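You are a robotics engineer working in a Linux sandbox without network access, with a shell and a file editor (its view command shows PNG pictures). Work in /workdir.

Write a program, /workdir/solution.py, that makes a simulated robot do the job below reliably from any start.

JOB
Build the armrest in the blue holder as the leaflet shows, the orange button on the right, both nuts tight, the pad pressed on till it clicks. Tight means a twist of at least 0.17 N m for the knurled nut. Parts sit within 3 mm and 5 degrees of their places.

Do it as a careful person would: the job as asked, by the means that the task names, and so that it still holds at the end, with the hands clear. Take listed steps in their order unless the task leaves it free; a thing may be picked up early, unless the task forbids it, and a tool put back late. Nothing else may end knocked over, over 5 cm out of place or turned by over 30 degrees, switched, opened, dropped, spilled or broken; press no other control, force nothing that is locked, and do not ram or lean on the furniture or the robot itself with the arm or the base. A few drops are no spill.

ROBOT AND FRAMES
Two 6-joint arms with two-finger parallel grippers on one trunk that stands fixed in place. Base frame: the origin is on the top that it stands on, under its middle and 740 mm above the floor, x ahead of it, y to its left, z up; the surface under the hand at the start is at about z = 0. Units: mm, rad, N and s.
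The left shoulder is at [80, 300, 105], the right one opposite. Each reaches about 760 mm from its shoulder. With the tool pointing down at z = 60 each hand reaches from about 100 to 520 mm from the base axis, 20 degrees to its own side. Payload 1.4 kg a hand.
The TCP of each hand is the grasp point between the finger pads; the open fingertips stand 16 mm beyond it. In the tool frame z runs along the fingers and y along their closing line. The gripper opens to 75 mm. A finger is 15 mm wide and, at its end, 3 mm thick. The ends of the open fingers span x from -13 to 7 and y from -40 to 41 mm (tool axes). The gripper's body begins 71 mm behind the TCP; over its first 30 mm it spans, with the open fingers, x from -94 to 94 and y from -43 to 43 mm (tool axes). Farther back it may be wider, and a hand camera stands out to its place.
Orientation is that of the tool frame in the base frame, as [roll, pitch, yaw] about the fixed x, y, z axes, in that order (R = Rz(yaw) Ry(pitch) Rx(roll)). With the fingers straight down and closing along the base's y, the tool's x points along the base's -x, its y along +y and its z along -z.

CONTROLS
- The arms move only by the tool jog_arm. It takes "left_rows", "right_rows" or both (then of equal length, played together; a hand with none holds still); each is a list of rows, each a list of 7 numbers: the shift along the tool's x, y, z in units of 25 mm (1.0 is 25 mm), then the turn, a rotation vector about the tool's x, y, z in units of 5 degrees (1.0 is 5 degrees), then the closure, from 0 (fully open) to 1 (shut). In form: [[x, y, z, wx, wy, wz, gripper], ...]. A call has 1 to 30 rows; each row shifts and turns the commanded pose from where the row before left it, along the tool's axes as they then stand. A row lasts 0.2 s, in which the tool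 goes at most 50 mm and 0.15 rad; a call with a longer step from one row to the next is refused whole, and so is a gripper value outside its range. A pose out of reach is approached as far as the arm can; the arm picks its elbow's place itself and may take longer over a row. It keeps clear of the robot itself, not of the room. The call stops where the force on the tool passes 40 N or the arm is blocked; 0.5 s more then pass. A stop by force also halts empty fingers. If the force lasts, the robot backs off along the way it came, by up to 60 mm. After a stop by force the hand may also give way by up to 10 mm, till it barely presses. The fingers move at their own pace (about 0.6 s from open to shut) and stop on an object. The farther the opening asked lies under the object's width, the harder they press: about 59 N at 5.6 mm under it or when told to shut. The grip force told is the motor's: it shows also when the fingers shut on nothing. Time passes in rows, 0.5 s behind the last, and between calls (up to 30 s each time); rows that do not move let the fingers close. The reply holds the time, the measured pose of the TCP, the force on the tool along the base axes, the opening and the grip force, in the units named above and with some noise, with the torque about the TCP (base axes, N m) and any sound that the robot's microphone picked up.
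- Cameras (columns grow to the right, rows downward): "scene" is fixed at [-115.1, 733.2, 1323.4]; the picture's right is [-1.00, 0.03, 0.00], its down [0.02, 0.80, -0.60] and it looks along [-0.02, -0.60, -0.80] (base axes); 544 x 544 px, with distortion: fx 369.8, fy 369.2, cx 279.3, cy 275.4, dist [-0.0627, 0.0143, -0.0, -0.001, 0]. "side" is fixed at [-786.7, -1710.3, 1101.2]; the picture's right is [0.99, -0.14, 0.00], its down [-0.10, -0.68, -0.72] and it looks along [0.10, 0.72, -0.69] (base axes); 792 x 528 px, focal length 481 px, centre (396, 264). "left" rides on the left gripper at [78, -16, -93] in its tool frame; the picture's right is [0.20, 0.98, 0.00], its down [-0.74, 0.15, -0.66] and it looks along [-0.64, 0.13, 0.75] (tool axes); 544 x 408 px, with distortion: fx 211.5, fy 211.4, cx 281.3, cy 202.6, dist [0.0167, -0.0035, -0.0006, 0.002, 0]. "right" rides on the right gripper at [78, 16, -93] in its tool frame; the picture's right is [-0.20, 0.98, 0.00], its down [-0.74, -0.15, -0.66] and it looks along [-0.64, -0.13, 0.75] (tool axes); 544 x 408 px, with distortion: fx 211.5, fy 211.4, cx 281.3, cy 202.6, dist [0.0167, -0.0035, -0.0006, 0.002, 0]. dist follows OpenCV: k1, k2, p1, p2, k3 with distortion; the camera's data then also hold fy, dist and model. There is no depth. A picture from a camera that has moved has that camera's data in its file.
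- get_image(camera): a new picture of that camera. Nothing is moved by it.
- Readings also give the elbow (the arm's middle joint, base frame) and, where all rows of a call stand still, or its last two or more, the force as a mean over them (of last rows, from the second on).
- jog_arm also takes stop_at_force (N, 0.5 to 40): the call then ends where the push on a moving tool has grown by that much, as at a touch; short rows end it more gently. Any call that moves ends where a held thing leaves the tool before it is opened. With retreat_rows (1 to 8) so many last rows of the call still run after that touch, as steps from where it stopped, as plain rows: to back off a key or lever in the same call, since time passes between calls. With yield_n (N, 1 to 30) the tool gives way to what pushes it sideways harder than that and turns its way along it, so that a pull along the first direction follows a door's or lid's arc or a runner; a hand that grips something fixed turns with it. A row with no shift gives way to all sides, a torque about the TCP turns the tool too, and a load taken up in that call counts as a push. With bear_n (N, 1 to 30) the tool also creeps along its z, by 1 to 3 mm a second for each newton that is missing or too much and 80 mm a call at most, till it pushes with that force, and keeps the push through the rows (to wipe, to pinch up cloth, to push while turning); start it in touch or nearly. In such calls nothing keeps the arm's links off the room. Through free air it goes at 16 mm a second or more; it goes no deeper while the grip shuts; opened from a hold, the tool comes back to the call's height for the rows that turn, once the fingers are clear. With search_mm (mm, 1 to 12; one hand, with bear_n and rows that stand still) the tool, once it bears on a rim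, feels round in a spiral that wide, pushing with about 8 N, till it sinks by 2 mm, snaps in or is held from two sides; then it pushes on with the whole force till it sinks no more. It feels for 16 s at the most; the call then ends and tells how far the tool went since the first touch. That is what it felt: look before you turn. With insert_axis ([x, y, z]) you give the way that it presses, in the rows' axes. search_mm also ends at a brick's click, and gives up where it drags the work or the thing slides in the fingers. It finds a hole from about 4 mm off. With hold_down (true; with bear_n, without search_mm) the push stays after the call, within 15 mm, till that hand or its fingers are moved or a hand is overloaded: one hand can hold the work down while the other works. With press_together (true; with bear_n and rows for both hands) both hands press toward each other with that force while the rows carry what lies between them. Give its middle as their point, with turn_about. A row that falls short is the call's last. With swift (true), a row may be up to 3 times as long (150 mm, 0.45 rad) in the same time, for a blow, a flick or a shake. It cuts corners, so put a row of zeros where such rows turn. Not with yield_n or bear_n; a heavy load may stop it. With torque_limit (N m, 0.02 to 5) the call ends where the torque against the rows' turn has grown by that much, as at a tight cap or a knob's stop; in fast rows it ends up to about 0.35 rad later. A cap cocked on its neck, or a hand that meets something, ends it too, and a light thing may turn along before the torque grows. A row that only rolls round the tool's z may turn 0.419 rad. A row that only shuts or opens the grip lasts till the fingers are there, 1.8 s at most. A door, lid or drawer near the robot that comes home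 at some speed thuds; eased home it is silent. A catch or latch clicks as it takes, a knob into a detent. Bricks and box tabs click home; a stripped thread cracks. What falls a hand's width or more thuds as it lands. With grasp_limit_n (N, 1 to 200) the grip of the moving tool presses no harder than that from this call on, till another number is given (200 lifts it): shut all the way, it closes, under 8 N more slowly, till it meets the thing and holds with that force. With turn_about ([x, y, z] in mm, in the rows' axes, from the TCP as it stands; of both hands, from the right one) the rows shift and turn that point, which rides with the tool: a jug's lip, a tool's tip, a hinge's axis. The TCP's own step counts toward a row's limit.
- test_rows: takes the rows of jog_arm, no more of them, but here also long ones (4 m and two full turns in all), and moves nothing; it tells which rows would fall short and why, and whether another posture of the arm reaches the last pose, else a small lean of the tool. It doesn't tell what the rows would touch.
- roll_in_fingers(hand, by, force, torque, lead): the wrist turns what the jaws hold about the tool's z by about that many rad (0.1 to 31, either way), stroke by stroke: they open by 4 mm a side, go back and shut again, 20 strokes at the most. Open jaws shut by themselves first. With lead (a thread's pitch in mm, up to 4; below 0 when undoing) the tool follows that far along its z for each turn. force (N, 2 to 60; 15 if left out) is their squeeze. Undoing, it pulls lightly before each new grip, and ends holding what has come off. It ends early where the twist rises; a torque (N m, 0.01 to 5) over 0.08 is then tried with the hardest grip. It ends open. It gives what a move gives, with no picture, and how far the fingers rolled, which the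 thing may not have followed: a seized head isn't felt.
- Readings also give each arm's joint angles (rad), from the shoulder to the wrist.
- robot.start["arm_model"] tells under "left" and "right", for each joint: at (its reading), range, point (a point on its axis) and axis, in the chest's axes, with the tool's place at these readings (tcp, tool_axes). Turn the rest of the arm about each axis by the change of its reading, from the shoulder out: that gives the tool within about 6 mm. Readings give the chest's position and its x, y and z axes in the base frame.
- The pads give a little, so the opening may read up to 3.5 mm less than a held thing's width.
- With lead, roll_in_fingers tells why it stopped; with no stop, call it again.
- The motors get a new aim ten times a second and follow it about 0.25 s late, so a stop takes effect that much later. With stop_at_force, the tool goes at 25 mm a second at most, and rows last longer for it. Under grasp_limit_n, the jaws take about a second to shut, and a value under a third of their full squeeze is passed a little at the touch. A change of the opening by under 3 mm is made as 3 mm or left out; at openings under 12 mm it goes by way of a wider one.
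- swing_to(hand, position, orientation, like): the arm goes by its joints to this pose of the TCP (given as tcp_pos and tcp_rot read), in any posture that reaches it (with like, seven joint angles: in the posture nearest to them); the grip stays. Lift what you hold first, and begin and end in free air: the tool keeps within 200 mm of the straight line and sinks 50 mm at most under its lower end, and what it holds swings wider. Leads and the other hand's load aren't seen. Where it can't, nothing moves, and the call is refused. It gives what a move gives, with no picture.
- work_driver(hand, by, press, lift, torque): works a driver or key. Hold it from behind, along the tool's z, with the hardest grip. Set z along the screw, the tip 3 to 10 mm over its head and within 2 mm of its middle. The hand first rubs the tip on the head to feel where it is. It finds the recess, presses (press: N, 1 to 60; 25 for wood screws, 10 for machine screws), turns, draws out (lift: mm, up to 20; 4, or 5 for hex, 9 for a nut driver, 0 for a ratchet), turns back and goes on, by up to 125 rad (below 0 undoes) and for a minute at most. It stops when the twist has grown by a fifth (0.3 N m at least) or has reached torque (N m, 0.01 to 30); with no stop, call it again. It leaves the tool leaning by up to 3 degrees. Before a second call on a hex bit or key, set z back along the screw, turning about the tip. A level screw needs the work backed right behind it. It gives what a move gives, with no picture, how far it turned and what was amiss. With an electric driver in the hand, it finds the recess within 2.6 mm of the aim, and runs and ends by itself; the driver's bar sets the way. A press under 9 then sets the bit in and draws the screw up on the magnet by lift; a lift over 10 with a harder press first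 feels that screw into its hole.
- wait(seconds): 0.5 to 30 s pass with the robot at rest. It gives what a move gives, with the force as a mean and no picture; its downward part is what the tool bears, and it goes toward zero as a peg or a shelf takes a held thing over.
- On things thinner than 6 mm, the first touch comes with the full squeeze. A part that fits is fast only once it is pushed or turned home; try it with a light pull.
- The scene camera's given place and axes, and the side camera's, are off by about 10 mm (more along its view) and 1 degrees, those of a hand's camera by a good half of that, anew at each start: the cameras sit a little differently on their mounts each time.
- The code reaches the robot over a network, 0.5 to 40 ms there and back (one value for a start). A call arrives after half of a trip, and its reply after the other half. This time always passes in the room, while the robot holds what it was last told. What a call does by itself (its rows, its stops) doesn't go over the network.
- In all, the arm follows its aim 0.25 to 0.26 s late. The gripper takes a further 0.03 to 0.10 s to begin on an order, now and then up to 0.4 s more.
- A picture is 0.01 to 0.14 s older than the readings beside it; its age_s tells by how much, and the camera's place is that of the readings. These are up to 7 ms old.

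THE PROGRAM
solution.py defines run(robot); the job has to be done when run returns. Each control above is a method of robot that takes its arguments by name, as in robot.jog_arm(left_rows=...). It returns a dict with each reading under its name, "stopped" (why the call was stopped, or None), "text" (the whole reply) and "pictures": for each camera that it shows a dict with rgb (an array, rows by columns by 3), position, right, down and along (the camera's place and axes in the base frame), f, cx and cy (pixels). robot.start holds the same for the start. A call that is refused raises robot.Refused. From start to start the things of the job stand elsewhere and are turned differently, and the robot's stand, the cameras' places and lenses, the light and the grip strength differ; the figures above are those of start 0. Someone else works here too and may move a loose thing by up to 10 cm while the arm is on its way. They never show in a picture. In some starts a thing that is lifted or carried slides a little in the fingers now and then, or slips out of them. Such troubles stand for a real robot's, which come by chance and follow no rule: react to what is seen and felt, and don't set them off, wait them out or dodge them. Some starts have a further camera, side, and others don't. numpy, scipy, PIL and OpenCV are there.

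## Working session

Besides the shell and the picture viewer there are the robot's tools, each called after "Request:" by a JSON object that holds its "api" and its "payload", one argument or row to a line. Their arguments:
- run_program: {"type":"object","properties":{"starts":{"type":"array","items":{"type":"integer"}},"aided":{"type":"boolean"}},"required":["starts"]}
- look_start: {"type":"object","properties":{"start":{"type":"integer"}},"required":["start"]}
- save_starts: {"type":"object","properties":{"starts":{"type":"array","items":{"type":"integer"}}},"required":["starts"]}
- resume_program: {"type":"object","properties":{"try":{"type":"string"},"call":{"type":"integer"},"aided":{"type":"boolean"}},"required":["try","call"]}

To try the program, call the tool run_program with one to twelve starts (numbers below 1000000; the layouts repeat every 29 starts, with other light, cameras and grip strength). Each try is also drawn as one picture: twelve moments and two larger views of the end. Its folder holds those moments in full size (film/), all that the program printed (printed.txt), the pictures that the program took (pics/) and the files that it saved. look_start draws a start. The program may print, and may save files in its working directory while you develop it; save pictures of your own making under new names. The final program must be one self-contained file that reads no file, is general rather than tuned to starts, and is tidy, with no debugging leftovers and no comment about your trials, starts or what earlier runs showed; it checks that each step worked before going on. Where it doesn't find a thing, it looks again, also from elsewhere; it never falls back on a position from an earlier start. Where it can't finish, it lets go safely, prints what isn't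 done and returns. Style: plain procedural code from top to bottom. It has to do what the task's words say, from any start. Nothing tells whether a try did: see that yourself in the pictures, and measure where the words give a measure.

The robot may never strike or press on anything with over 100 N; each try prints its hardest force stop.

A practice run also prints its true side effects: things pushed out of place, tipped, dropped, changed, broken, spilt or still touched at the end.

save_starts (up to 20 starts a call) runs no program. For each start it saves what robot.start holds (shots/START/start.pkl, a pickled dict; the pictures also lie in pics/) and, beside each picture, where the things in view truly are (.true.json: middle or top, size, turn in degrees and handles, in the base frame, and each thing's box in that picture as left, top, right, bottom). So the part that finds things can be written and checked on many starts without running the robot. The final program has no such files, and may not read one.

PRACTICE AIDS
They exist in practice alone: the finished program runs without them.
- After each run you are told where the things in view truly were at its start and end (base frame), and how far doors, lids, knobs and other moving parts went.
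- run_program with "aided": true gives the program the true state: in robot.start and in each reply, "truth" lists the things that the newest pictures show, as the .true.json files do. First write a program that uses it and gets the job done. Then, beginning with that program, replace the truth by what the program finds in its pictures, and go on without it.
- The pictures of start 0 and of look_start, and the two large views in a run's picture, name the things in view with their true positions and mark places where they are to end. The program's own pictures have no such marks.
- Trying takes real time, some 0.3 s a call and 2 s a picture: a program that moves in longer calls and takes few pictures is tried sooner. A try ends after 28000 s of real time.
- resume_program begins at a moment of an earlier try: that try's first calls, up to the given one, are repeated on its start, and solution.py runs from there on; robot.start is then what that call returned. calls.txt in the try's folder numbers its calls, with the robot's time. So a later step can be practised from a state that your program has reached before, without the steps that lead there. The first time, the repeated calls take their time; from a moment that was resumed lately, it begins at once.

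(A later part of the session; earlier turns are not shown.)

```bash
cd /workdir; cat src/d_arm.py
```

```text
# ---------------------------------------------------------------- the robot's own body

FULL_OPENING = 75.
FINGER_LEVELS = ((15.6, (-6.7, 5), (0, 2.9)), (-11.6, (-30.4, 5.4), (.9, 7.4)), (-38, (-54.6, 5.5), (2.6, 18.3)),
                 (-54, (-92, 6), (3, 26)))
FINGER = [np.vstack([oblong(x, y, z) for z, x, y in pair]) for pair in zip(FINGER_LEVELS, FINGER_LEVELS[1:])]
FINGERS = {side: shape(*[piece * (1, side, 1) for piece in FINGER], spacing=3, edges_above=-34) for side in (1, -1)}
FINGER_BALLS = np.array([(x, thick / 2, z, thick / 2) for z, back, thick in (
    (14.2, -8, 3), (9, -12.5, 4), (2, -18.5, 5.2), (-7, -26.5, 6.8), (-18, -36, 10), (-30, -47, 15), (-43, -68, 21))
    for x in np.linspace(back + thick / 2, 5.4 - thick / 2, 3 + (z < 0))])
BODY_BALLS = np.array([(x, y, -72, 18) for x in (-80, -57, -33, -10) for y in (-32, -11, 11, 32)]
                      + [(-44, 0, z, 38) for z in (-110, -140, -170)]
                      + [(x, 0, -122 + x / 6, 14) for x in (0, 22, 44, 66)], float)
LINK_RADII = (52., 46., 42.)
SURE_RADIUS = 385.
PARKED = np.array([-.9, -.4, 1.3, 1.2, 1.57, 0.])
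FIXTURES = [np.array([[*FOOT[hand][:2], z, 62] for z in (0, 50, 100)]) for hand in HANDS] + [
    np.array([[0, 0, z, 60 if z == 0 else 32] for z in range(0, 900, 40)], float)]
FOOT_PLATES = [SimpleNamespace(shape=shape(block(84, 210, (0, 22))), pose=frame(FOOT[hand] * (1, 1, 0)), hand=None) for hand in HANDS]


def hand_balls(hand, opening):
    """Spheres (x, y, z, radius in tool axes) that stand for the gripper and its camera."""
    finger = FINGER_BALLS + (0, opening / 2, 0, 0)
    return np.vstack([finger, finger * (1, -1, 1, 1), BODY_BALLS, (86, 18 * MIRROR[hand], -104, 22)])


def arm_balls(hand, q, opening):
    """Centres and radii of the spheres that stand for a whole arm, for one or many sets of joint angles."""
    points, _, T = linkage(hand, q)
    balls, share = hand_balls(hand, opening), np.linspace(0, 1, 7)[1:, None]
    links = [points[..., None, i, :] * (1 - part) + points[..., None, i + 1, :] * part
             for i, part in ((1, share), (2, share), (3, share[2::3]))]
    return (np.concatenate([carry(T, balls[:, :3])] + links, -2),
            np.r_[balls[:, 3], np.repeat(LINK_RADII, (6, 6, 2))])


def room_to(things, centres, radii, table=0.):
    """The distance of each sphere from the nearest of the things and from a table at that height."""
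    room = centres[..., 2] - radii - table
    radii = np.broadcast_to(radii, room.shape)
    for thing in things:
        local = carry(inverse(thing.pose), centres)
        near = norm(local - thing.shape.middle) < thing.shape.reach + radii + 40
        if near.any():
            room[near] = np.minimum(room[near], depth(thing.shape.pieces, local[near]) - radii[near])
    return room


def room_between(centres, radii, balls):
    """The least distance between each set of spheres and some fixed spheres."""
    squares = (centres ** 2).sum(-1)[..., None] - 2 * centres @ balls[:, :3].T + (balls[:, :3] ** 2).sum(-1)
    return (np.sqrt(np.maximum(squares, 0)) - balls[:, 3] - radii[:, None]).min((-1, -2))


def standing(*but):
    """The things that have been found and that no hand holds."""
    return [thing for thing in state.things.values() if thing.hand is None and not any(thing is b for b in but)]


def robot_room(hand, centres, radii, other_q=None):
    """The distance of an arm's spheres from the mast, the arms' feet and the other arm."""
    other = state.arms[OTHER[hand]]
    balls = np.column_stack(arm_balls(other.hand, other.q if other_q is None else other_q, other.opening))
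    return np.min([room_between(centres, radii, FIXTURES[2]),
                   room_between(centres, radii + 25, FIXTURES[HANDS.index(other.hand)]),
                   room_between(centres[..., :-14, :], radii[:-14], FIXTURES[HANDS.index(hand)]),
                   room_between(centres[..., 1::3, :], radii[1::3] + 25, balls[1::3])], 0)


def room_to_unseen(hand, centres, radii):
    """The distance of an arm's spheres from wherever the things that have not been found might stand."""
    missing = [name for name in KINDS if name not in state.things]
    height = max([SHAPES[KINDS[name]].corners[:, 2].max() for name in missing if name != "leaflet"], default=0)
    room = (centres[..., 2] - radii - height)[..., radii < LINK_RADII[0]].min(-1)
    if "leaflet" in missing:
        room = np.minimum(room, SURE_RADIUS - (norm((centres - FOOT[hand])[..., :2]) + radii).max(-1))
    return room


def travel_room(hand, q):
    """The free room round the arm, and round what it holds, at each set of joint angles."""
    arm = state.arms[hand]
    centres, radii = arm_balls(hand, q, arm.opening)
    others = standing()
    room = np.min([room_to(others, centres, radii).min(-1), robot_room(hand, centres, radii),
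                   room_to_unseen(hand, centres, radii)], 0)
    if arm.load:
        outline = carry(linkage(hand, q)[2] @ arm.load.pose, arm.load.shape.outline)
        other = state.arms[OTHER[hand]]
        balls = np.vstack(FIXTURES + [np.column_stack(arm_balls(other.hand, other.q, other.opening))[1::2]])
        room = np.min([room, room_to(others, outline, 0.).min(-1),
                       room_between(outline, np.full(outline.shape[-2], 5.), balls)], 0)
    return room


# ---------------------------------------------------------------- calibration model

GEAR_PLAY = np.array([.0028, .001, .0012, .0012, .0016, .0012])


def true_angles(hand, motors, way, burden):
    """Where the links are when the motors read so and last went that way."""
    errors = state.arms[hand].errors
    return motors + errors[OFFSET] + errors[SAG] * own_weight(hand, motors, burden) + errors[SLACK] * way


def motor_angles(hand, q, way=0.):
    motors = q - state.arms[hand].errors[OFFSET]
    return motors + q - true_angles(hand, motors, way, state.arms[hand].burden)


def joint_margin(hand, q):
    """How far the motors stay from their limits (below zero: out of reach)."""
    motors = q - state.arms[hand].errors[OFFSET]
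    return np.nan_to_num(np.minimum(motors - LOWEST, HIGHEST - motors).min(-1), nan=-1)


def note(reading):
    """Takes over a reply's readings."""
    state.reading = reading
    for hand, arm in state.arms.items():
        read = frame(reading[hand + "_tcp_pos"], Rotation.from_euler("xyz", reading[hand + "_tcp_rot"]).as_matrix())
        motors = solve_joints(hand, read, as_read=True)
        arm.way = np.clip(arm.way + (motors - arm.motors) / GEAR_PLAY, -1, 1)
        arm.motors, arm.read, arm.opening = motors, read, reading[hand + "_width"]
        arm.q = true_angles(hand, motors, arm.way, arm.burden)
        arm.pose = linkage(hand, arm.q)[2]
    return reading


def connect(robot):
    state.robot = robot
    for hand in HANDS:
        state.arms[hand] = SimpleNamespace(hand=hand, errors=USUAL_ERRORS.copy(), motors=np.zeros(6), way=np.zeros(6),
                                           closure=0., load=None, burden=np.zeros(4), stance=None,
                                           lag=USUAL_LAG.copy(), lag_doubt=np.diag(LAG_SPREAD ** 2))
    note(robot.start)
    for arm in state.arms.values():
        arm.command, arm.way = arm.read, np.zeros(6)
        picture = robot.start["pictures"][arm.hand]
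        arm.mount, arm.size = inverse(arm.read) @ camera_place(picture), picture["rgb"].shape
        arm.lens = np.array([[picture["f"], 0, picture["cx"]], [0, picture.get("fy", picture["f"]), picture["cy"]], [0, 0, 1]])
        arm.dist = np.array(picture.get("dist", np.zeros(5)), float)


# ---------------------------------------------------------------- moving

# A soft joint rests away from its command by its friction, a bias and its give under the hand's weight and the load.
STIFFNESS = np.array([80., 80., 80., 10., 10., 10.])
LANDING_SPREAD = np.array([.0025, .004, .004, .0025, .0022, .0025])
USUAL_LAG = np.r_[.008, .012, .016, .016, .014, .012, np.zeros(6), .17, 1]
LAG_SPREAD = np.r_[np.full(6, .004), np.full(6, .004), .08, .4]
HAND_WEIGHT = np.array([0., 0., -40., 1.])


def lag_terms(hand, motors, ways):
    """What each of the arm's lag figures adds to the command, for the motors to get there going those ways."""
    sags = [-load_torque(hand, motors, burden) / STIFFNESS for burden in (HAND_WEIGHT, state.arms[hand].burden)]
    return np.concatenate([np.eye(6) * ways[..., None], np.eye(6) + 0 * ways[..., None], np.stack(sags, -1)], -1)


def learn_lag(hand, command, ways, moved):
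    """Updates the lag figures from where the joints that were to move have come to rest."""
    arm, used = state.arms[hand], ways != 0
    terms = lag_terms(hand, arm.motors, ways)[used]
    seen = (command - arm.motors + .003 * ways * (moved * ways < .001))[used]
    fading = .04 * (np.arange(len(arm.lag)) < 12)
    lag = arm.lag + fading * (USUAL_LAG - arm.lag)
    doubt = arm.lag_doubt + np.diag(fading * LAG_SPREAD ** 2)
    spread = terms @ doubt @ terms.T + np.diag((1.3 * LANDING_SPREAD[used]) ** 2)
    gain, most = doubt @ terms.T @ np.linalg.inv(spread), 2.5 * np.sqrt(np.diag(spread))
    arm.lag, arm.lag_doubt = lag + gain @ (seen - terms @ lag).clip(-most, most), doubt - gain @ terms @ doubt


def spaced(hand, start, waypoints, pace):
    """Motor angles, one set for each row, along straight lines in joint space through the waypoints."""
    path = []
    for last, goal in zip([start, *waypoints], waypoints):
        poses = linkage(hand, np.linspace(last, goal, 9), as_read=True)[2]
        steps = np.array([gap(a, b) for a, b in zip(poses, poses[1:])])
        count = int(8 * max(norm(steps[:, :3]).max() / 48, norm(steps[:, 3:]).max() / .145) / pace) + 1
        path += list(np.linspace(last, goal, count + 1)[1:])


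def rows_for(hand, commands):
    """Rows that lead the commanded pose through the motor angles."""
    arm, rows = state.arms[hand], []
    path = spaced(hand, solve_joints(hand, arm.command, as_read=True), commands, 1.)
    for T in linkage(hand, path, as_read=True)[2]:
        step = inverse(arm.command) @ T
        shift, spin = step[:3, 3].round(1), Rotation.from_matrix(step[:3, :3]).as_rotvec().round(4)
        arm.command = arm.command @ frame(shift, Rotation.from_rotvec(spin).as_matrix())
        rows.append([*shift / 25, *spin / (5 * DEG), arm.closure])
    return rows


def command_anew(hand):
    """Sets the commanded pose afresh, to hold the arm where it is, after rows that were not carried out."""
    arm = state.arms[hand]
    motors = (arm.motors + lag_terms(hand, arm.motors, np.zeros(6)) @ arm.lag).clip(LOWEST, HIGHEST)
    for T in (linkage(hand, motors, as_read=True)[2], arm.read):
        arm.command = T
        try:
            return note(state.robot.swing_to(hand=hand, position=list(T[:3, 3]), like=list(np.insert(motors, 2, 0)),
                                             orientation=list(Rotation.from_matrix(T[:3, :3]).as_euler("xyz"))))
        except state.robot.Refused:
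            continue
    return None


def play(hand, rows, **options):
    """Sends the rows; returns why they were cut short, if they were."""
    for first in range(0, len(rows), 30):
        reply = note(state.robot.jog_arm(**{hand + "_rows": rows[first:first + 30]}, **options))
        if reply["stopped"] or "out of reach" in reply["text"]:
            command_anew(hand)
            return reply["stopped"] or "out of reach"
    return None


def still(hand, count):
    return [[0.] * 6 + [state.arms[hand].closure]] * count


def drive(hand, path, free=True, push=0., **options):
    """Leads the motors along a path, each command ahead by the joint's lag; in free air that lag is learnt."""
    arm = state.arms[hand]
    trail = np.vstack([arm.motors, path])
    ways = np.sign(np.diff(trail, axis=0).round(4))
    pushing = load_torque(hand, path, np.array([4., 0, 15, 1])) / 9.81 / STIFFNESS * np.reshape(push, (-1, 1))
    commands = (path + pushing + lag_terms(hand, path, ways) @ arm.lag).clip(LOWEST - .03, HIGHEST + .03)
    stopped = play(hand, rows_for(hand, commands) + still(hand, 1), **options)
    if free and not stopped:
        learn_lag(hand, commands[-1], ways[-1] * (ways[-1] == ways[-2:][0]), (arm.motors - trail[-3:][0]))
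    return stopped


def leg_is_free(hand, a, b, wanted):
    """Whether the straight line in joint space keeps the wanted room, or at least what its ends have."""
    count = int(abs(b - a).max() / .03) + 3
    room = travel_room(hand, np.linspace(a, b, count))
    away = np.linspace(0, abs(b - a).max(), count) * 40
    return (room >= np.minimum(wanted, np.minimum(room[0] - 1 + away, room[-1] - 1 + away[::-1]))).all()


def route(hand, goal, wanted=22.):
    """Waypoints in joint space from the arm's place to the goal, clear of everything that is known."""
    start = state.arms[hand].q
    if leg_is_free(hand, start, goal, wanted):
        return [goal]
    ends = linkage(hand, np.array([start, goal]))[2]
    raised = [solve_joints(hand, shifted(T, UP * rise)) for T in ends for rise in (40, 90, 160)]
    tilted = [q - (0, back, 0, up, 0, 0) for q in (start, goal) for back, up in ((.15, 0), (.35, .1), (.6, .2))]
    spread = state.rng.normal(size=(160, 6)) * (.4, .35, .35, .35, .35, .5) - (0, .35, .1, .1, 0, 0)
    between = start + (goal - start) * state.rng.random((160, 1)) + spread * np.linspace(.3, 1.5, 160)[:, None]
    nodes = np.vstack([raised, tilted, between])
    nodes = nodes[joint_margin(hand, nodes) > .02]
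    nodes = np.vstack([start, goal, nodes[travel_room(hand, nodes) > wanted][:70]])
    lengths = norm((nodes[:, None] - nodes) * (1.5, 1.5, 1.2, .8, .8, .5)) + .1
    checked = set()
    for _ in range(250):
        costs, before = dijkstra(lengths, indices=0, return_predecessors=True)
        if not np.isfinite(costs[1]):
            break
        path = [1]
        while path[0]:
            path.insert(0, before[path[0]])
        for i, j in zip(path, path[1:]):
            if (i, j) not in checked and not leg_is_free(hand, nodes[i], nodes[j], wanted):
                lengths[i, j] = lengths[j, i] = np.inf
                break
            checked.add((i, j))
        else:
            return list(nodes[path[1:]])
    if wanted > 10:
        return route(hand, goal, wanted / 2)
    raise Trouble(f"no free way for the {hand} arm")


def travel(hand, q):
    """Moves the arm through free air to these joint angles."""
    arm = state.arms[hand]
    waypoints = [motor_angles(hand, waypoint) for waypoint in route(hand, q)]
    if drive(hand, spaced(hand, arm.motors, waypoints, .55 if arm.load else .85)):
        raise Trouble(f"the {hand} arm was stopped on its way")
```

```bash
cd /workdir; cat src/e_see.py
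```

```text
# ---------------------------------------------------------------- pictures

OPPONENT = np.array([[.33, .34, .33], [.8, -.8, 0], [.4, .4, -.8]], np.float32)
FREE_ROWS = 275


def camera_place(picture):
    axes = np.array([picture["right"], picture["down"], picture["along"]], float).T
    return frame(picture["position"], Rotation.from_matrix(axes).as_matrix())


def stance_of(hand):
    """A record of how the arm stands; its drift is what the pictures add to the joint readings."""
    arm = state.arms[hand]
    if arm.stance is None or abs(arm.stance.motors - arm.motors).max() > .0015 or abs(arm.stance.opening - arm.opening) > 1:
        near = arm.stance is not None and abs(arm.stance.motors - arm.motors).max() < .15
        arm.stance = SimpleNamespace(hand=hand, motors=arm.motors, way=arm.way, opening=arm.opening, burden=arm.burden,
                                     drift=arm.stance.drift if near else np.zeros(6))
    return arm.stance


def place_shot(shot):
    """Works out where the tools and the camera were when the picture was taken."""
    for stance in shot.stances.values():
        stance.q = true_angles(stance.hand, stance.motors, stance.way, stance.burden)
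        stance.pose = nudged(linkage(stance.hand, stance.q)[2], stance.drift)
    arm = state.arms[shot.hand]
    shot.pose = shot.stances[shot.hand].pose @ nudged(arm.mount, arm.errors[MOUNT])
    return shot


def tones_of(rgb):
    """Brightness and two colour contrasts, with the grain smoothed."""
    return cv2.GaussianBlur(rgb.astype(np.float32) @ OPPONENT.T, (0, 0), .6)


def take(hand):
    """A picture from this hand's camera."""
    picture = state.robot.get_image(camera=hand)["pictures"][hand]
    arm = state.arms[hand]
    arm.motors = solve_joints(hand, camera_place(picture) @ inverse(arm.mount), as_read=True)
    stance_of(hand).motors = arm.motors
    return place_shot(SimpleNamespace(
        hand=hand, rgb=picture["rgb"], stances={h: stance_of(h) for h in HANDS}, lens=arm.lens, dist=arm.dist, size=arm.size, maps={},
        tones=tones_of(picture["rgb"])))


def project(shot, points):
    """The pixels of points, and which of them lie in the usable part of the picture."""
    x, y, z = np.moveaxis((points - shot.pose[:3, 3]) @ shot.pose[:3, :3], -1, 0)
    x, y = x / np.maximum(z, 1), y / np.maximum(z, 1)
    k1, k2, p1, p2, k3 = shot.dist
    r2 = np.minimum(x * x + y * y, 3.5)
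    gain = 1 + r2 * (k1 + r2 * (k2 + r2 * k3))
    u = shot.lens[0, 2] + shot.lens[0, 0] * (x * gain + 2 * p1 * x * y + p2 * (r2 + 2 * x * x))
    v = shot.lens[1, 2] + shot.lens[1, 1] * (y * gain + 2 * p2 * x * y + p1 * (r2 + 2 * y * y))
    return np.stack([u, v], -1), (z > 25) & (u > 3) & (u < shot.size[1] - 4) & (v > 3) & (v < FREE_ROWS)


def sample(image, pixels):
    """The image's values at rows of pixels."""
    return cv2.remap(image, pixels.astype(np.float32), None, cv2.INTER_LINEAR, borderMode=cv2.BORDER_REPLICATE)


def fingers(stance):
    return [SimpleNamespace(shape=FINGERS[side], pose=frame((0, side * stance.opening / 2, 0)), hand=stance.hand)
            for side in (1, -1)]


def pose_in(shot, thing):
    return thing.pose if thing.hand is None else shot.stances[thing.hand].pose @ thing.pose


def hidden_by(shape, pose, eye, points, swell):
    """Which points the solid, grown by swell, hides from the eye."""
    eye, points = carry(inverse(pose), eye), carry(inverse(pose), points)
    hidden = np.zeros(len(points), bool)
    near = distance_to_sight(shape.middle[None], eye, points)[:, 0] < shape.reach + 3
    for planes in shape.pieces if near.any() else ():
        start = points[near] @ planes[:, :3].T + planes[:, 3] - swell
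        change = planes[:, :3] @ eye + planes[:, 3] - swell - start
        crossing = -start / np.where(abs(change) < 1e-9, 1e-9, change)
        hidden[near] |= (np.where(change < 0, crossing, 0).max(1).clip(0) <
                         np.where(change >= 0, crossing, 1).min(1).clip(None, 1))
    return hidden


def distance_to_sight(centres, eye, points):
    """The distances of the centres (columns) from the lines of sight to the points (rows)."""
    rays, centres = points - eye, centres - eye
    share = (rays @ centres.T / (rays ** 2).sum(1)[:, None]).clip(0, 1)
    return norm(centres - share[..., None] * rays[:, None])


def unhidden(shot, points, things, own=None):
    """Which points the camera sees past the robot and those things."""
    eye, far = shot.pose[:3, 3], shot.stances[OTHER[shot.hand]]
    seen = project(shot, points)[1]
    for other in fingers(shot.stances[shot.hand]) + fingers(far) + FOOT_PLATES + things:
        if seen.any() and not (other.shape is own and other.hand):
            swell = 1.2 if other.hand else .3
            seen[seen] = ~hidden_by(other.shape, pose_in(shot, other), eye, points[seen], swell)
    centres, radii = arm_balls(far.hand, far.q, far.opening)
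    bulk = np.vstack([np.c_[centres, radii][radii > 13]] + FIXTURES)
    seen[seen] = (distance_to_sight(bulk[:, :3], eye, points[seen]) > bulk[:, 3] * .85).all(1)
    return seen


def visible_edges(shot, thing):
    """The numbers of the thing's edge points that show in the picture, and which of them are on its outline."""
    shape, pose, eye = thing.shape, pose_in(shot, thing), shot.pose[:3, 3]
    sight = unit(carry(inverse(pose), eye) - shape.at)
    first, second = (shape.n1 * sight).sum(1) > 0, (shape.n2 * sight).sum(1) > 0
    index = np.flatnonzero(np.where(shape.sharp, first | second, first != second))
    points = carry(pose, shape.at[index])
    seen = unhidden(shot, points, [other for other in state.things.values() if other is not thing], shape)
    seen[seen] = ~hidden_by(shape, pose, eye, points[seen], -.35)
    index = index[seen]
    return index, ((first != second) | (shape.n1 == shape.n2).all(1))[index]


def busy_map(shot):
    """Where the picture is full of fine lines, as on a coil of wire."""
    if "busy" not in shot.maps:
        slope = sum((cv2.Sobel(shot.tones, -1, *order, scale=1 / 8) ** 2).sum(-1) for order in ((1, 0), (0, 1)))
        slope /= (shot.tones[..., 0] + 60) ** 2
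        wide, narrow = (cv2.getStructuringElement(cv2.MORPH_ELLIPSE, (size, size)) for size in (5, 3))
        shot.maps["busy"] = cv2.erode(cv2.morphologyEx(slope / (slope + .035 ** 2), cv2.MORPH_CLOSE, wide), narrow)
    return shot.maps["busy"]


def match_edges(shot, thing, index, reach):
    """Looks up to reach pixels across each edge point for the picture's edge."""
    shape, pose = thing.shape, pose_in(shot, thing)
    points = carry(pose, shape.at[index])
    pixels, *moved = project(shot, points + np.r_[np.zeros((1, 3)), np.eye(3) * .1][:, None])[0]
    motion = (np.stack(moved, -1) - pixels[..., None]) * 10
    along = (motion @ (shape.along[index] @ pose[:3, :3].T)[..., None])[..., 0]
    size = np.minimum(norm(along) * shape.length[index], 6) / 6
    along = unit(along)
    across = along[:, ::-1] * (1, -1)
    steps = np.arange(-2 * reach - 3, 2 * reach + 4) / 2
    line = pixels[:, None] + steps[:, None] * across[:, None]
    image = busy_map(shot) if shape.coiled else shot.tones
    before, middle, after = (sample(image, line + side * along[:, None]) for side in (-1.2, 0, 1.2))
    profile = (before + middle + after) / 3
    if shape.coiled:
        outward = np.sign((across * (pixels - project(shot, carry(pose, shape.middle))[0])).sum(1))
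        contrast, level = (profile[:, :-2] - profile[:, 2:]) * outward[:, None], 4.
    else:
        contrast = norm(profile[:, 2:] - profile[:, :-2]) - .2 * norm(after - before)[:, 1:-1]
        level = profile[:, 2:-2, 0] + 60
    low, peak, high = contrast[:, :-2], contrast[:, 1:-1], contrast[:, 2:]
    offsets = steps[2:-2] + .25 * (low - high) / np.minimum(low - 2 * peak + high, -1e-6)
    strength = np.where((peak >= low) & (peak > high), peak.clip(0), 0) / level
    belief = strength ** 2 / (strength ** 2 + .028 ** 2)
    best = np.arange(len(index)), (belief * np.exp(-2 * (steps[2:-2] / (reach + .5)) ** 2)).argmax(1)
    return SimpleNamespace(points=points, pixels=pixels, pull=(across[:, None] @ motion)[:, 0], size=size,
                           offset=offsets[best].clip(-reach - 1, reach + 1), belief=belief[best])


def support(shots, thing):
    """The share of the thing's visible outline that the pictures bear out, and that outline's length in pixels."""
    good = total = 0.
    for shot in shots:
        index, outline = visible_edges(shot, thing)
        if outline.any():
            match = match_edges(shot, thing, index[outline], 2)
            good += match.size @ (match.belief * np.exp(-match.offset ** 2 / 2.5))
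            total += match.size.sum()
    return good / max(total, 1e-6), total * 6


def about(point, R=np.eye(3)):
    """Turns a nudge about the point, given in the axes R, into a twist about the base's origin."""
    M = np.kron(np.eye(2), R)
    M[:3, 3:] = np.cross(point, R.T).T
    return M


def common_features(shots):
    """For each two pictures that show the same small features, the cameras' rays to them."""
    sift, features, ties = cv2.SIFT_create(700, contrastThreshold=.02), [], []
    for shot in shots:
        spots, marks = sift.detectAndCompute(cv2.cvtColor(shot.rgb[:FREE_ROWS], cv2.COLOR_RGB2GRAY), None)
        if len(spots) > 8:
            flat = cv2.undistortPoints(np.array([[spot.pt] for spot in spots]) - .25, shot.lens, shot.dist)[:, 0]
            features.append((shot, unit(np.c_[flat, np.ones(len(flat))]), np.sqrt(marks / marks.sum(1, keepdims=True))))
    for (first, a, marks_a), (second, b, marks_b) in itertools.combinations(features, 2):
        unlike = 1 - marks_a @ marks_b.T
        best, (least, next_least) = unlike.argmin(1), np.partition(unlike, 1, 1)[:, :2].T
        good = (least < .55 * next_least) & (unlike.argmin(0)[best] == np.arange(len(a))) & (norm(a - b[best]) > .02)
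        if good.sum() > 5:
            ties.append((first, second, a[good], b[best[good]]))
    return ties


def ray_misses(first, second, a, b):
    """By how many pixels the rays of two cameras miss each other, and how that changes with a twist of the first."""
    (a, moment_a), (b, moment_b) = [(rays @ T[:3, :3].T, np.cross(T[:3, 3], rays @ T[:3, :3].T))
                                    for rays, T in ((a, first.pose), (b, second.pose))]
    base = second.pose[:3, 3] - first.pose[:3, 3]
    scale = first.lens[0, 0] / np.sqrt((np.cross(base, a) ** 2 + np.cross(base, b) ** 2).sum(1) + 400)
    change = np.c_[np.cross(a, b), np.cross(a, moment_b) + np.cross(moment_a, b)]
    return -(a * moment_b + b * moment_a).sum(1) * scale, change * scale[:, None]


def fit(shots, things, spreads, reaches=(8, 5, 3, 2, 2), drift=(.7, .15), ties=None):
    """Moves the things' edge models onto the pictures; spreads tell how far (mm, degrees) each pose may be off.

    With ties between the pictures, the arms are calibrated as well.
    """
    calibrate = ties is not None
    stances = list({id(s): s for shot in shots for s in shot.stances.values()}.values())
    blocks = {id(item): slice(6 * i, 6 * i + 6) for i, item in enumerate(list(things) + stances)}
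    count = 6 * len(blocks)
    error_blocks = {hand: slice(count + 30 * i, count + 30 * i + 30) for i, hand in enumerate(HANDS)}
    units = np.repeat((1, DEG), 3)
    stiffness = np.concatenate([np.multiply(s, units) for s in spreads] + [np.repeat(drift, 3) * units] * len(stances)
                               + [ERROR_SPREAD] * 2 * calibrate) ** -2.
    guesses = [thing.pose for thing in things]
    pairs = [(shot, thing) for shot in shots
             for thing in list(things) + (fingers(shot.stances[shot.hand]) if calibrate else [])]

    def tool_motion(stance):
        M = np.zeros((6, len(stiffness)))
        M[:, blocks[id(stance)]] = about(stance.pose[:3, 3])
        if calibrate:
            J, load = jacobian(stance.hand, stance.q, np.zeros(3)), own_weight(stance.hand, stance.motors, stance.burden)
            M[:, error_blocks[stance.hand]] = np.hstack([J, J * load, J * stance.way, 0 * J, about(FOOT[stance.hand])])
        return M

    def camera_motion(shot):
        M = tool_motion(shot.stances[shot.hand])
        if calibrate:
            M[:, error_blocks[shot.hand]][:, MOUNT] = about(shot.pose[:3, 3], shot.stances[shot.hand].pose[:3, :3])
        return M

    def add(offsets, J, M, weight):
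        width = max(reach / 2, 1.)
        weighted = J.T * (weight / (1 + (offsets / width) ** 2) ** 2 / width)
        H[:] += M.T @ (weighted @ J) @ M
        b[:] += M.T @ (weighted @ offsets)

    for round_number, reach in enumerate(reaches):
        cameras = {id(shot): camera_motion(place_shot(shot)) for shot in shots}
        if round_number in (0, len(reaches) - 2):
            edges = [visible_edges(shot, thing)[0] for shot, thing in pairs]
        H = np.diag(stiffness)
        b = -stiffness * np.concatenate([gap(g, t.pose) for g, t in zip(guesses, things)] + [s.drift for s in stances]
                                        + [state.arms[hand].errors - USUAL_ERRORS for hand in HANDS] * calibrate)
        for tie in ties or ():
            add(*ray_misses(*tie), cameras[id(tie[0])] - cameras[id(tie[1])], .3)
        for (shot, thing), index in zip(pairs, edges):
            if len(index) < 4:
                continue
            parent = shot.stances.get(thing.hand)
            M = (tool_motion(parent) if parent else 0) - cameras[id(shot)]
            if id(thing) in blocks:
                M[:, blocks[id(thing)]] = about(pose_in(shot, thing)[:3, 3], parent.pose[:3, :3] if parent else np.eye(3))
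            match = match_edges(shot, thing, index, reach)
            add(match.offset, np.c_[match.pull, np.cross(match.points, match.pull)], M,
                match.size * match.belief * (1 if id(thing) in blocks else .3))
        step = np.linalg.solve(H, b)
        for thing in things:
            thing.pose = nudged(thing.pose, step[blocks[id(thing)]])
        for stance in stances:
            stance.drift = stance.drift + step[blocks[id(stance)]]
        for hand in HANDS * calibrate:
            state.arms[hand].errors = state.arms[hand].errors + step[error_blocks[hand]]
    for shot in shots:
        place_shot(shot)
    return np.sqrt(np.diag(np.linalg.inv(H)))[:6 * len(things)].reshape(-1, 6) / units


def edge_maps(shot, blur):
    """For eight directions, how much more of an edge runs across them at each pixel than round about."""
    if blur not in shot.maps:
        tones = shot.tones[:FREE_ROWS + 5]
        dx, dy = (cv2.Sobel(tones, -1, *order, scale=1 / 8) / (tones[..., :1] + 60) for order in ((1, 0), (0, 1)))
        xx, xy, yy = (dx * dx).sum(-1), (dx * dy).sum(-1), (dy * dy).sum(-1)
        direction = np.arctan2(2 * xy, xx - yy)
        belief = (xx + yy) / (xx + yy + .028 ** 2)
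        maps = [belief * np.cos(direction - np.float32(k * np.pi / 4)).clip(0) ** 2 for k in range(8)]
        shot.maps[blur] = np.array([blur * (cv2.GaussianBlur(m, (0, 0), blur) - cv2.GaussianBlur(m, (0, 0), 3 * blur))
                                    for m in maps], np.float16)
    return shot.maps[blur]


def edge_scores(shot, thing, index, poses, blur):
    """How well those edge points of the thing meet the picture's edges, for each of many poses."""
    shape, parent = thing.shape, shot.stances[thing.hand].pose if thing.hand else np.eye(4)
    pixels, seen = project(shot, carry(parent @ poses, shape.at[index]))
    along = project(shot, carry(parent @ poses, shape.at[index] + shape.along[index]))[0] - pixels
    sector = np.round(np.arctan2(along[..., 0], -along[..., 1]) * 8 / np.pi).astype(int) % 8
    column, row = np.moveaxis(np.round(pixels).astype(int) * seen[..., None], -1, 0)
    return (edge_maps(shot, blur)[sector, row, column] * seen * np.minimum(norm(along) * shape.length[index], 6)).sum(-1)


def evolve(poses, pivot, spread, scores):
    """Scatters poses about a point of the shape, ever more finely round the best ones; returns the best and its score."""
    for score, (count, share, kept) in zip(scores, ((1500, 1, 25), (400, .25, 8), (400, .08, 1))):
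        parents = poses[np.arange(count) % len(poses)]
        scatter = state.rng.normal(size=(count, 6)) * spread * np.repeat((1, DEG), 3) * share
        at = parents[:, :3, :3] @ pivot + parents[:, :3, 3]
        poses = np.vstack([poses, frame(at + scatter[:, :3], Rotation.from_rotvec(scatter[:, 3:]).as_matrix()) @ shifted(parents, -at)])
        merits = score(poses)
        poses = poses[np.argsort(-merits)[:kept]]
    return poses[0], merits.max()


def comb(shots, thing, spread):
    """Leaves the thing at that pose round its own whose edges match best."""
    edges = [visible_edges(shot, thing)[0] for shot in shots]
    edges = [index[::len(index) // 90 + 1] for index in edges]
    pivot = inverse(thing.pose)[:3, 3] if thing.hand else thing.shape.middle
    scores = [lambda poses, blur=blur: sum(edge_scores(shot, thing, index, poses, blur) for shot, index in zip(shots, edges))
              for blur in (3.5, 1.8, 1.)]
    thing.pose = evolve(thing.pose[None], pivot, spread, scores)[0]


def recover(shots, thing, spread, wide_spread, good=.75):
    """Fits one thing; if the pictures bear that out poorly, combs a wider range. Returns the better support."""
    start = thing.pose
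    fit(shots, [thing], [spread])
    best = support(shots, thing)[0], thing.pose
    for _ in range(2):
        if best[0] < good:
            thing.pose = start
            comb(shots, thing, wide_spread)
            fit(shots, [thing], [spread], reaches=(4, 3, 2, 2))
            best = max(best, (support(shots, thing)[0] - .03, thing.pose), key=lambda pair: pair[0])
    thing.pose = best[1]
    return best[0]
```

```bash
cd /workdir; cat src/f_find.py src/g_plan.py src/h_steer.py
```

```text
# ---------------------------------------------------------------- finding things

CELL, STEP, WHOLE_TABLE = 3., 4, ((-30, 760), (-640, 640))
ON_TABLE, LOOSE = (1.5, 1.5, .3, .2, .2, 2), (2, 2, 2, 8, 8, 8)


def table_points(shot):
    """Where the lines of sight through a coarse grid of pixels come down to the table."""
    grid = np.mgrid[0:FREE_ROWS:STEP, 0:shot.size[1]:STEP][::-1].transpose(1, 2, 0) + (STEP - 1) / 2
    flat = cv2.undistortPoints(grid.reshape(-1, 1, 2), shot.lens, shot.dist)[:, 0]
    rays = np.c_[flat, np.ones(len(flat))] @ shot.pose[:3, :3].T
    return (shot.pose[:3, 3] + rays * (1 - shot.pose[2, 3]) / np.minimum(rays[:, 2:], -.05)).reshape(*grid.shape[:2], 3)


def colours_of(shot):
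    """Each pixel's colour, as compared with the table's in the same picture."""
    if "colours" not in shot.maps:
        colours = np.log(cv2.GaussianBlur(shot.rgb[:FREE_ROWS].astype(np.float32), (0, 0), .6) + 12) @ OPPONENT.T
        points, table = table_points(shot), np.array([4.85, .12, .22])
        near = colours[::STEP, ::STEP][norm(points[..., :2] - (300, 0)) < 650]
        for width in (.08, .05, .03, .03):
            weights = np.exp(-(((near - table) / (.4, width / 2, width)) ** 2).sum(1) / 2)
            table = (weights @ near + 5 * table) / (weights.sum() + 5)
        shot.maps["colours"] = colours - table.astype(np.float32)
    return shot.maps["colours"]


def likeness(shot, kind):
    """Two maps: how likely each pixel shows that kind of thing, and whether anything known stands in the way."""
    own, table = (np.exp(-(((colours_of(shot) - np.float32(mean)) / np.float32(spread)) ** 2).sum(-1) / 2) / np.prod(spread) ** .5
                  for mean, spread in (COLOURS[kind], COLOURS["table"]))
    points = table_points(shot)
    clear = unhidden(shot, points.reshape(-1, 3), [thing for thing in state.things.values() if not thing.shape.deck]).reshape(points.shape[:2])
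    clear = cv2.resize(clear.astype(np.float32), None, fx=STEP, fy=STEP)[:FREE_ROWS]
    return np.dstack([clear * own / (own + table + .04 / np.prod(COLOURS[kind][1]) ** .5), clear]).astype(np.float32)


def presence(views, points):
    """For rows of points, the share of the views in which they have the colour that is sought."""
    total = np.zeros(points.shape[:-1] + (2,))
    for shot, maps in views:
        pixels, seen = project(shot, points)
        total += sample(maps, pixels) * (seen * (400 / np.maximum(norm(points - shot.pose[:3, 3]), 250)) ** 2)[..., None]
    return total[..., 0] / (total[..., 1] + .7)


def probes(shape, rest):
    """Points just inside the edges of the resting shape, and points just outside them."""
    shell = max(shape.reach / 6, 5)
    edges = np.flatnonzero(carry(rest, shape.at)[:, 2] < shape.tinted_below)
    edges = state.rng.choice(edges, 1500, p=shape.length[edges] / shape.length[edges].sum())
    points = shape.at[edges] + state.rng.normal(size=(1500, 3)) * shell * .6
    outside = depth(shape.pieces, points)
    inner = points[outside < -.5][:50]
    return inner, points[(outside > shell / 3) & (carry(rest, points)[:, 2] > -1)][:70]


def seeds(views, core, region):
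    """The places in the region (x and y spans) where the pictures show most of the colour in a patch like the core."""
    height, size = np.percentile(core[:, 2], 40), core[:, :2].std(0).prod() ** .5 / CELL
    grid = np.stack(np.meshgrid(*[np.arange(*span, CELL) for span in region], height, indexing="ij"), -1)[:, :, 0]
    found = presence(views, grid).astype(np.float32)
    found = cv2.GaussianBlur(found, (0, 0), size * .6) - .9 * cv2.GaussianBlur(found, (0, 0), size * 2)
    found *= (room_to(standing() + FOOT_PLATES, grid + UP * max(13 - height, 0), 0.) > 3) & (norm(grid[..., :2]) > 70)
    peaks = np.argwhere((found == cv2.dilate(found, np.ones((int(size * 3) + 5,) * 2, np.uint8))) & (found > found.max() * .4))
    return grid[tuple(peaks[np.argsort(-found[tuple(peaks.T)])[:6]].T)] * (1, 1, 0)


def new_thing(name, pose):
    return SimpleNamespace(name=name, shape=SHAPES[name.split()[-1]], pose=pose, hand=None, spread=LOOSE, merit=0.)


def candidates(views, name, region, rest):
    """The likely poses of the named thing in the region, resting that way, as things with a merit."""
    shape, found = SHAPES[KINDS[name]], []
    inner, outer = probes(shape, rest)
    for place in seeds(views, carry(rest, inner), region):
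        near = [view for view in views if project(view[0], place + carry(rest, inner))[1].mean() > .4]
        near = sorted(near, key=lambda view: norm(view[0].pose[:3, 3] - place))[:10]
        shots = [shot for shot, _ in near]

        def contrast(poses):
            return presence(near, carry(poses, inner)).mean(1) - .8 * presence(near, carry(poses, outer)).mean(1)

        pose, colour = evolve(frame(place, turn(2, np.arange(50) * np.pi / 25)) @ rest, shape.middle,
                              (shape.reach / 4, shape.reach / 4, 3, 0, 0, 25), [contrast] * 3)
        if colour < .2 or np.median(room_to(standing(), carry(pose, inner), 0., -np.inf)) < 1:
            continue
        if found and colour < .6 * max(thing.colour for thing in found):
            continue
        for flip in (0, np.pi)[:1 + (shape.spins == 1)]:
            thing = new_thing(name, pose @ frame(shape.middle, turn(2, flip)) @ frame(-shape.middle))
            comb(shots[:7], thing, (2 + shape.reach / 8, 2 + shape.reach / 8, 2.5, .3, .3, 9))
            fit(shots, [thing], [(5, 5, 4, 1, 1, 6)], reaches=(4, 3), drift=(.01, .01))
            settle(shots, thing)
            thing.support = support(shots, thing)[0]
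            thing.merit = thing.support * colour * (1 if rest[2, 2] == 1 else .85)
            thing.colour = colour
            found.append(thing)
    return found


def settle(shots, thing):
    """Stands the thing on what is under it, if it is near one of its ways to rest, and fits it to the pictures."""
    shape = thing.shape
    rest = max(shape.rests, key=lambda rest: lean_of(shape, rest) @ lean_of(shape, thing.pose))
    middle, lowest = carry(thing.pose, shape.middle) * (1, 1, 0), carry(thing.pose, shape.corners)[:, 2].min()
    levels = [0.] + [shelf.shape.deck for shelf in standing(thing) if shelf.shape.deck
                     and depth(shelf.shape.pieces, carry(inverse(shelf.pose), middle + 3 * UP)) < 0]
    thing.spread = LOOSE
    if lean_of(shape, rest) @ lean_of(shape, thing.pose) > np.cos(14 * DEG) and abs(lowest - levels[-1]) < 9:
        likes = spun(shape, thing.pose)[:, :3, :3] @ rest[:3, :3].T
        R = likes[likes[:, 2, 2].argmax()]
        thing.pose, thing.spread = frame(middle + UP * levels[-1], turn(2, heading(R))) @ rest, ON_TABLE
    fit(shots, [thing], [np.multiply(thing.spread, (2, 2, 1, 1, 1, 2))], reaches=(4, 3, 2, 2), drift=(.01, .01))


def lean_of(shape, pose):
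    """Which way is up in the shape's axes, as far as it matters for a shape that looks the same when spun."""
    up = pose[2, :3]
    return up if shape.spins == 1 else np.r_[abs(up[:2]), up[2]] if shape.spins == 2 else np.r_[norm(up[:2]), up[2]]


def find(shots, name, region=WHOLE_TABLE, least=.45):
    """Seeks the named thing in the pictures, upright first; if it is there, it is added to the known things."""
    state.things.pop(name, None)
    views, shape, found = [(shot, likeness(shot, KINDS[name])) for shot in shots], SHAPES[KINDS[name]], []
    for rest in shape.rests + shape.leans:
        found = sorted(found + candidates(views, name, region, rest), key=lambda thing: -thing.merit)
        if found and found[0].support > least + .22 and found[0].colour > .3:
            break
    report(name, found)
    if found and found[0].support > least:
        state.things[name] = found[0]
    return name in state.things


def crossings(ties):
    """The points in space at which the rays to common features meet."""
    points = [np.zeros((0, 3))]
    for first, second, a, b in ties:
        meet = abs(ray_misses(first, second, a, b)[0]) < 1
        a, b, base = a @ first.pose[:3, :3].T, b @ second.pose[:3, :3].T, second.pose[:3, 3] - first.pose[:3, 3]
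        normal = np.cross(a, b)
        length = (np.cross(base, b) * normal).sum(1) / (normal ** 2).sum(1)
        points.append((first.pose[:3, 3] + a * length[:, None])[meet & (norm(normal) > .15) & (length > 0) & (length < 900)])
    return np.vstack(points)


def find_leaflet(shots, ties):
    """Finds the leaning sheet that most of the common features lie on."""
    points = crossings(ties)
    points = points[(points[:, 2] > 15) & (points[:, 2] < 265)]
    axes = turn(2, np.arange(-90, 91) * DEG)
    ahead, aside, up = np.moveaxis(points @ axes, -1, 0)
    front = ahead - up * 158 / 265
    votes = np.array([np.convolve(np.histogram(row, 400, (200, 1000))[0], np.ones(4), "same") for row in front])
    if votes.max() < 40:
        return
    best, step = np.unravel_index(votes.argmax(), votes.shape)
    middle = np.percentile(aside[best][abs(front[best] - 200 - 2 * step) < 5], (1, 99)).mean()
    leaflet = new_thing("leaflet", frame(axes[best] @ (200 + 2 * step + 96, middle, 0), axes[best]))
    comb(shots, leaflet, (22, 22, 3, .3, .3, .7))
    settle(shots, leaflet)
    state.things["leaflet"] = leaflet


# ---------------------------------------------------------------- choosing grips

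BACK_OFF = 42.


def opening_for(width):
    return min(width + 18, FULL_OPENING)


def backed(T, by=BACK_OFF):
    """The tool drawn back along its fingers."""
    return shifted(T, -by * T[..., :3, 2])


def spun(shape, pose):
    """All poses in which the shape looks the same, along a new last batch axis."""
    return pose[..., None, :, :] @ frame(R=turn(2, np.arange(shape.spins) * 2 * np.pi / shape.spins))


def ease(room, radii):
    """The room round spheres as a share of what they should have: little for a fingertip, more for the bulk."""
    return (room / np.minimum(1 + .6 * radii, 12)).min(-1)


def grips(shape):
    """The ways to grip a shape: a hand, a site and the tool poses, in the shape's frame, that stay clear of it."""
    angles, found = np.arange(60) * np.pi / 30, []
    for hand, place in itertools.product(HANDS, shape.sites):
        R = np.concatenate([turn(2, (place.axis - 1) * np.pi / 2 + flip) @ turn(1, angles)
                            for flip in (0, np.pi)[:1 + (shape.spins == 1)]])
        holds, balls = frame(place.point - R @ (-1, 0, place.bite), R), hand_balls(hand, opening_for(place.width))
        centres = carry(np.array([holds, backed(holds, BACK_OFF / 2), backed(holds)]), balls[:, :3])
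        clear = ease(depth(shape.pieces, centres) - balls[:, 3], balls[:, 3]).min(0)
        found.append(SimpleNamespace(hand=hand, width=place.width, holds=holds[clear > .5],
                                     dislike=place.dislike + 1 / clear[clear > .5].clip(None, 1)))
    return found


def awkwardness(hand, poses, opening, things):
    """A cost for each path of tool poses (along the first axis); infinite if it is out of reach or not clear."""
    q = solve_joints(hand, poses)
    margin = joint_margin(hand, q).min(0)
    cost, able = np.full(margin.shape, np.inf), margin > .06
    if able.any():
        centres, radii = arm_balls(hand, q[:, able], opening)
        room = np.minimum(ease(room_to(things, centres, radii), radii),
                          robot_room(hand, centres, radii, PARKED) / 20).min(0)
        cost[able] = np.where(room > .45, 1 / room.clip(.1, 1.5) + .15 / margin[able].clip(None, .35), np.inf)
    return cost


def hold_costs(thing, grip, poses, rise, wanted=True):
    """The cost of each wanted hold for the thing at these poses and its likes, if it comes from or goes up by rise."""
    wanted = np.broadcast_to(wanted, len(grip.holds))
    tools = spun(thing.shape, poses)[..., None, :, :] @ grip.holds[wanted]
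    path = np.array([tools, backed(tools, BACK_OFF / 2), backed(tools), shifted(tools, UP * rise / 2), shifted(tools, UP * rise)])
    costs = np.full(tools.shape[:-3] + wanted.shape, np.inf)
    costs[..., wanted] = awkwardness(grip.hand, path, opening_for(grip.width), standing(thing))
    return costs


def cheapest(choices, takings, settings, goal):
    """The best move to the goal, from the costs of each grip's holds where the thing is taken and where it is set."""
    best = SimpleNamespace(cost=np.inf)
    for grip, taking, setting in zip(choices, takings, settings):
        costs = taking.min(0) + setting.min(0) + grip.dislike
        if len(costs) and costs.min() < best.cost:
            i = costs.argmin()
            best = SimpleNamespace(cost=costs[i], hand=grip.hand, width=grip.width, hold=grip.holds[i], goal=goal,
                                   spin=taking[:, i].argmin())
    return best


def free_spots(thing, count):
    """Random resting poses for the thing on free parts of the table."""
    rests = np.array(thing.shape.rests)
    like_now = (rests[:, 2, :3] @ thing.pose[2, :3]).argmax()
    kinds = state.rng.choice([0, 0, 0, like_now, state.rng.integers(len(rests))], 8 * count)
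    places = state.rng.uniform((200, -420, 0), (480, 420, 0), (8 * count, 3))
    poses = frame(places, turn(2, state.rng.uniform(0, 2 * np.pi, 8 * count))) @ rests[kinds]
    return poses[room_to(standing(thing), carry(poses, thing.shape.outline), 0., -np.inf).min(-1) > 25][:count]


def plan_move(thing, goal, rise):
    """How to take the thing to the goal, or else to a place on the table where it can be gripped anew."""
    choices = grips(thing.shape)
    takings = [hold_costs(thing, grip, thing.pose, 40) for grip in choices]
    settings = [hold_costs(thing, grip, goal, rise) for grip in choices]
    best = cheapest(choices, takings, settings, None)
    least = best.cost
    for _ in range(4):
        if least < 8.5 or (least < np.inf and best.goal is not None):
            break
        spots = free_spots(thing, 12 if thing.shape.spins == ROUND else 80)
        between = [hold_costs(thing, grip, spots, 40, np.isfinite(np.minimum(taking.min(0), setting.min(0))))
                   for grip, taking, setting in zip(choices, takings, settings)]
        for i, spot in enumerate(spots):
            there = [costs[i] for costs in between]
            move = cheapest(choices, takings, there, spot)
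            total = move.cost + min(cheapest(choices, there, settings, None).cost, 40 - 10 * spot[2, 2]) - 2
            if total < least:
                best, least = move, total
    if not np.isfinite(best.cost):
        raise Trouble(f"no hand can grip the {thing.name} where it is")
    return best


# ---------------------------------------------------------------- fine moves

JOINT_SETS = np.array(list(itertools.product((0., 1.), repeat=6)))[1:]


def glide(hand, by, about_point=None, step=9., **options):
    """Shifts and turns the tool by a nudge about a point, on a straight line."""
    arm = state.arms[hand]
    pivot = frame(arm.pose[:3, 3] if about_point is None else about_point)
    count = int(max(norm(by[:3]) / step, norm(by[3:]) / .09)) + 1
    poses = [nudged(pivot, by * (i + 1) / count) @ inverse(pivot) @ arm.pose for i in range(count)]
    q = solve_joints(hand, np.array(poses))
    if joint_margin(hand, q).min() < .02:
        raise Trouble(f"the {hand} arm cannot reach that far")
    return drive(hand, motor_angles(hand, q, arm.way), **options)


def trim(hand, by, point, tolerance, **options):
    """Makes a small nudge with those joints alone that get nearest to it, since each one lands a little off."""
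    arm = state.arms[hand]
    J, wanted = jacobian(hand, arm.q, point) / tolerance[:, None], by / tolerance
    chosen = J * JOINT_SETS[:, None]
    across = chosen.transpose(0, 2, 1)
    moves = np.linalg.solve(across @ chosen + np.eye(6) * 150, (across @ wanted)[..., None])[..., 0]
    costs = ((wanted - moves @ J.T) ** 2).sum(1) + JOINT_SETS @ ((J * LANDING_SPREAD) ** 2).sum(0)
    move = moves[costs.argmin()]
    slack = (np.sign(move) - arm.way) * abs(np.sign(move)) * arm.errors[SLACK]
    return drive(hand, (arm.motors + move - slack)[None], **options)


def steer(hand, goal, tolerance, tries=4):
    """Brings the tool to a pose close by, to within the tolerance (mm, rad) as far as the readings tell."""
    arm = state.arms[hand]
    for _ in range(tries):
        error = gap(arm.pose, goal)
        if (abs(error) < tolerance).all():
            return
        if glide(hand, error) if norm(error[:3]) > 7 else trim(hand, error, arm.pose[:3, 3], tolerance):
            raise Trouble(f"the {hand} hand met something")


def set_fingers(hand, opening, **options):
    """Opens or shuts the fingers; returns the width between them."""
    arm = state.arms[hand]
    arm.closure = float(np.clip(1 - opening / FULL_OPENING, 0, 1))
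    play(hand, still(hand, 1), **options)
    return arm.opening


def park(hand):
    """Takes the arm out of the way."""
    if abs(state.arms[hand].q - PARKED).max() > .15:
        travel(hand, PARKED)
```

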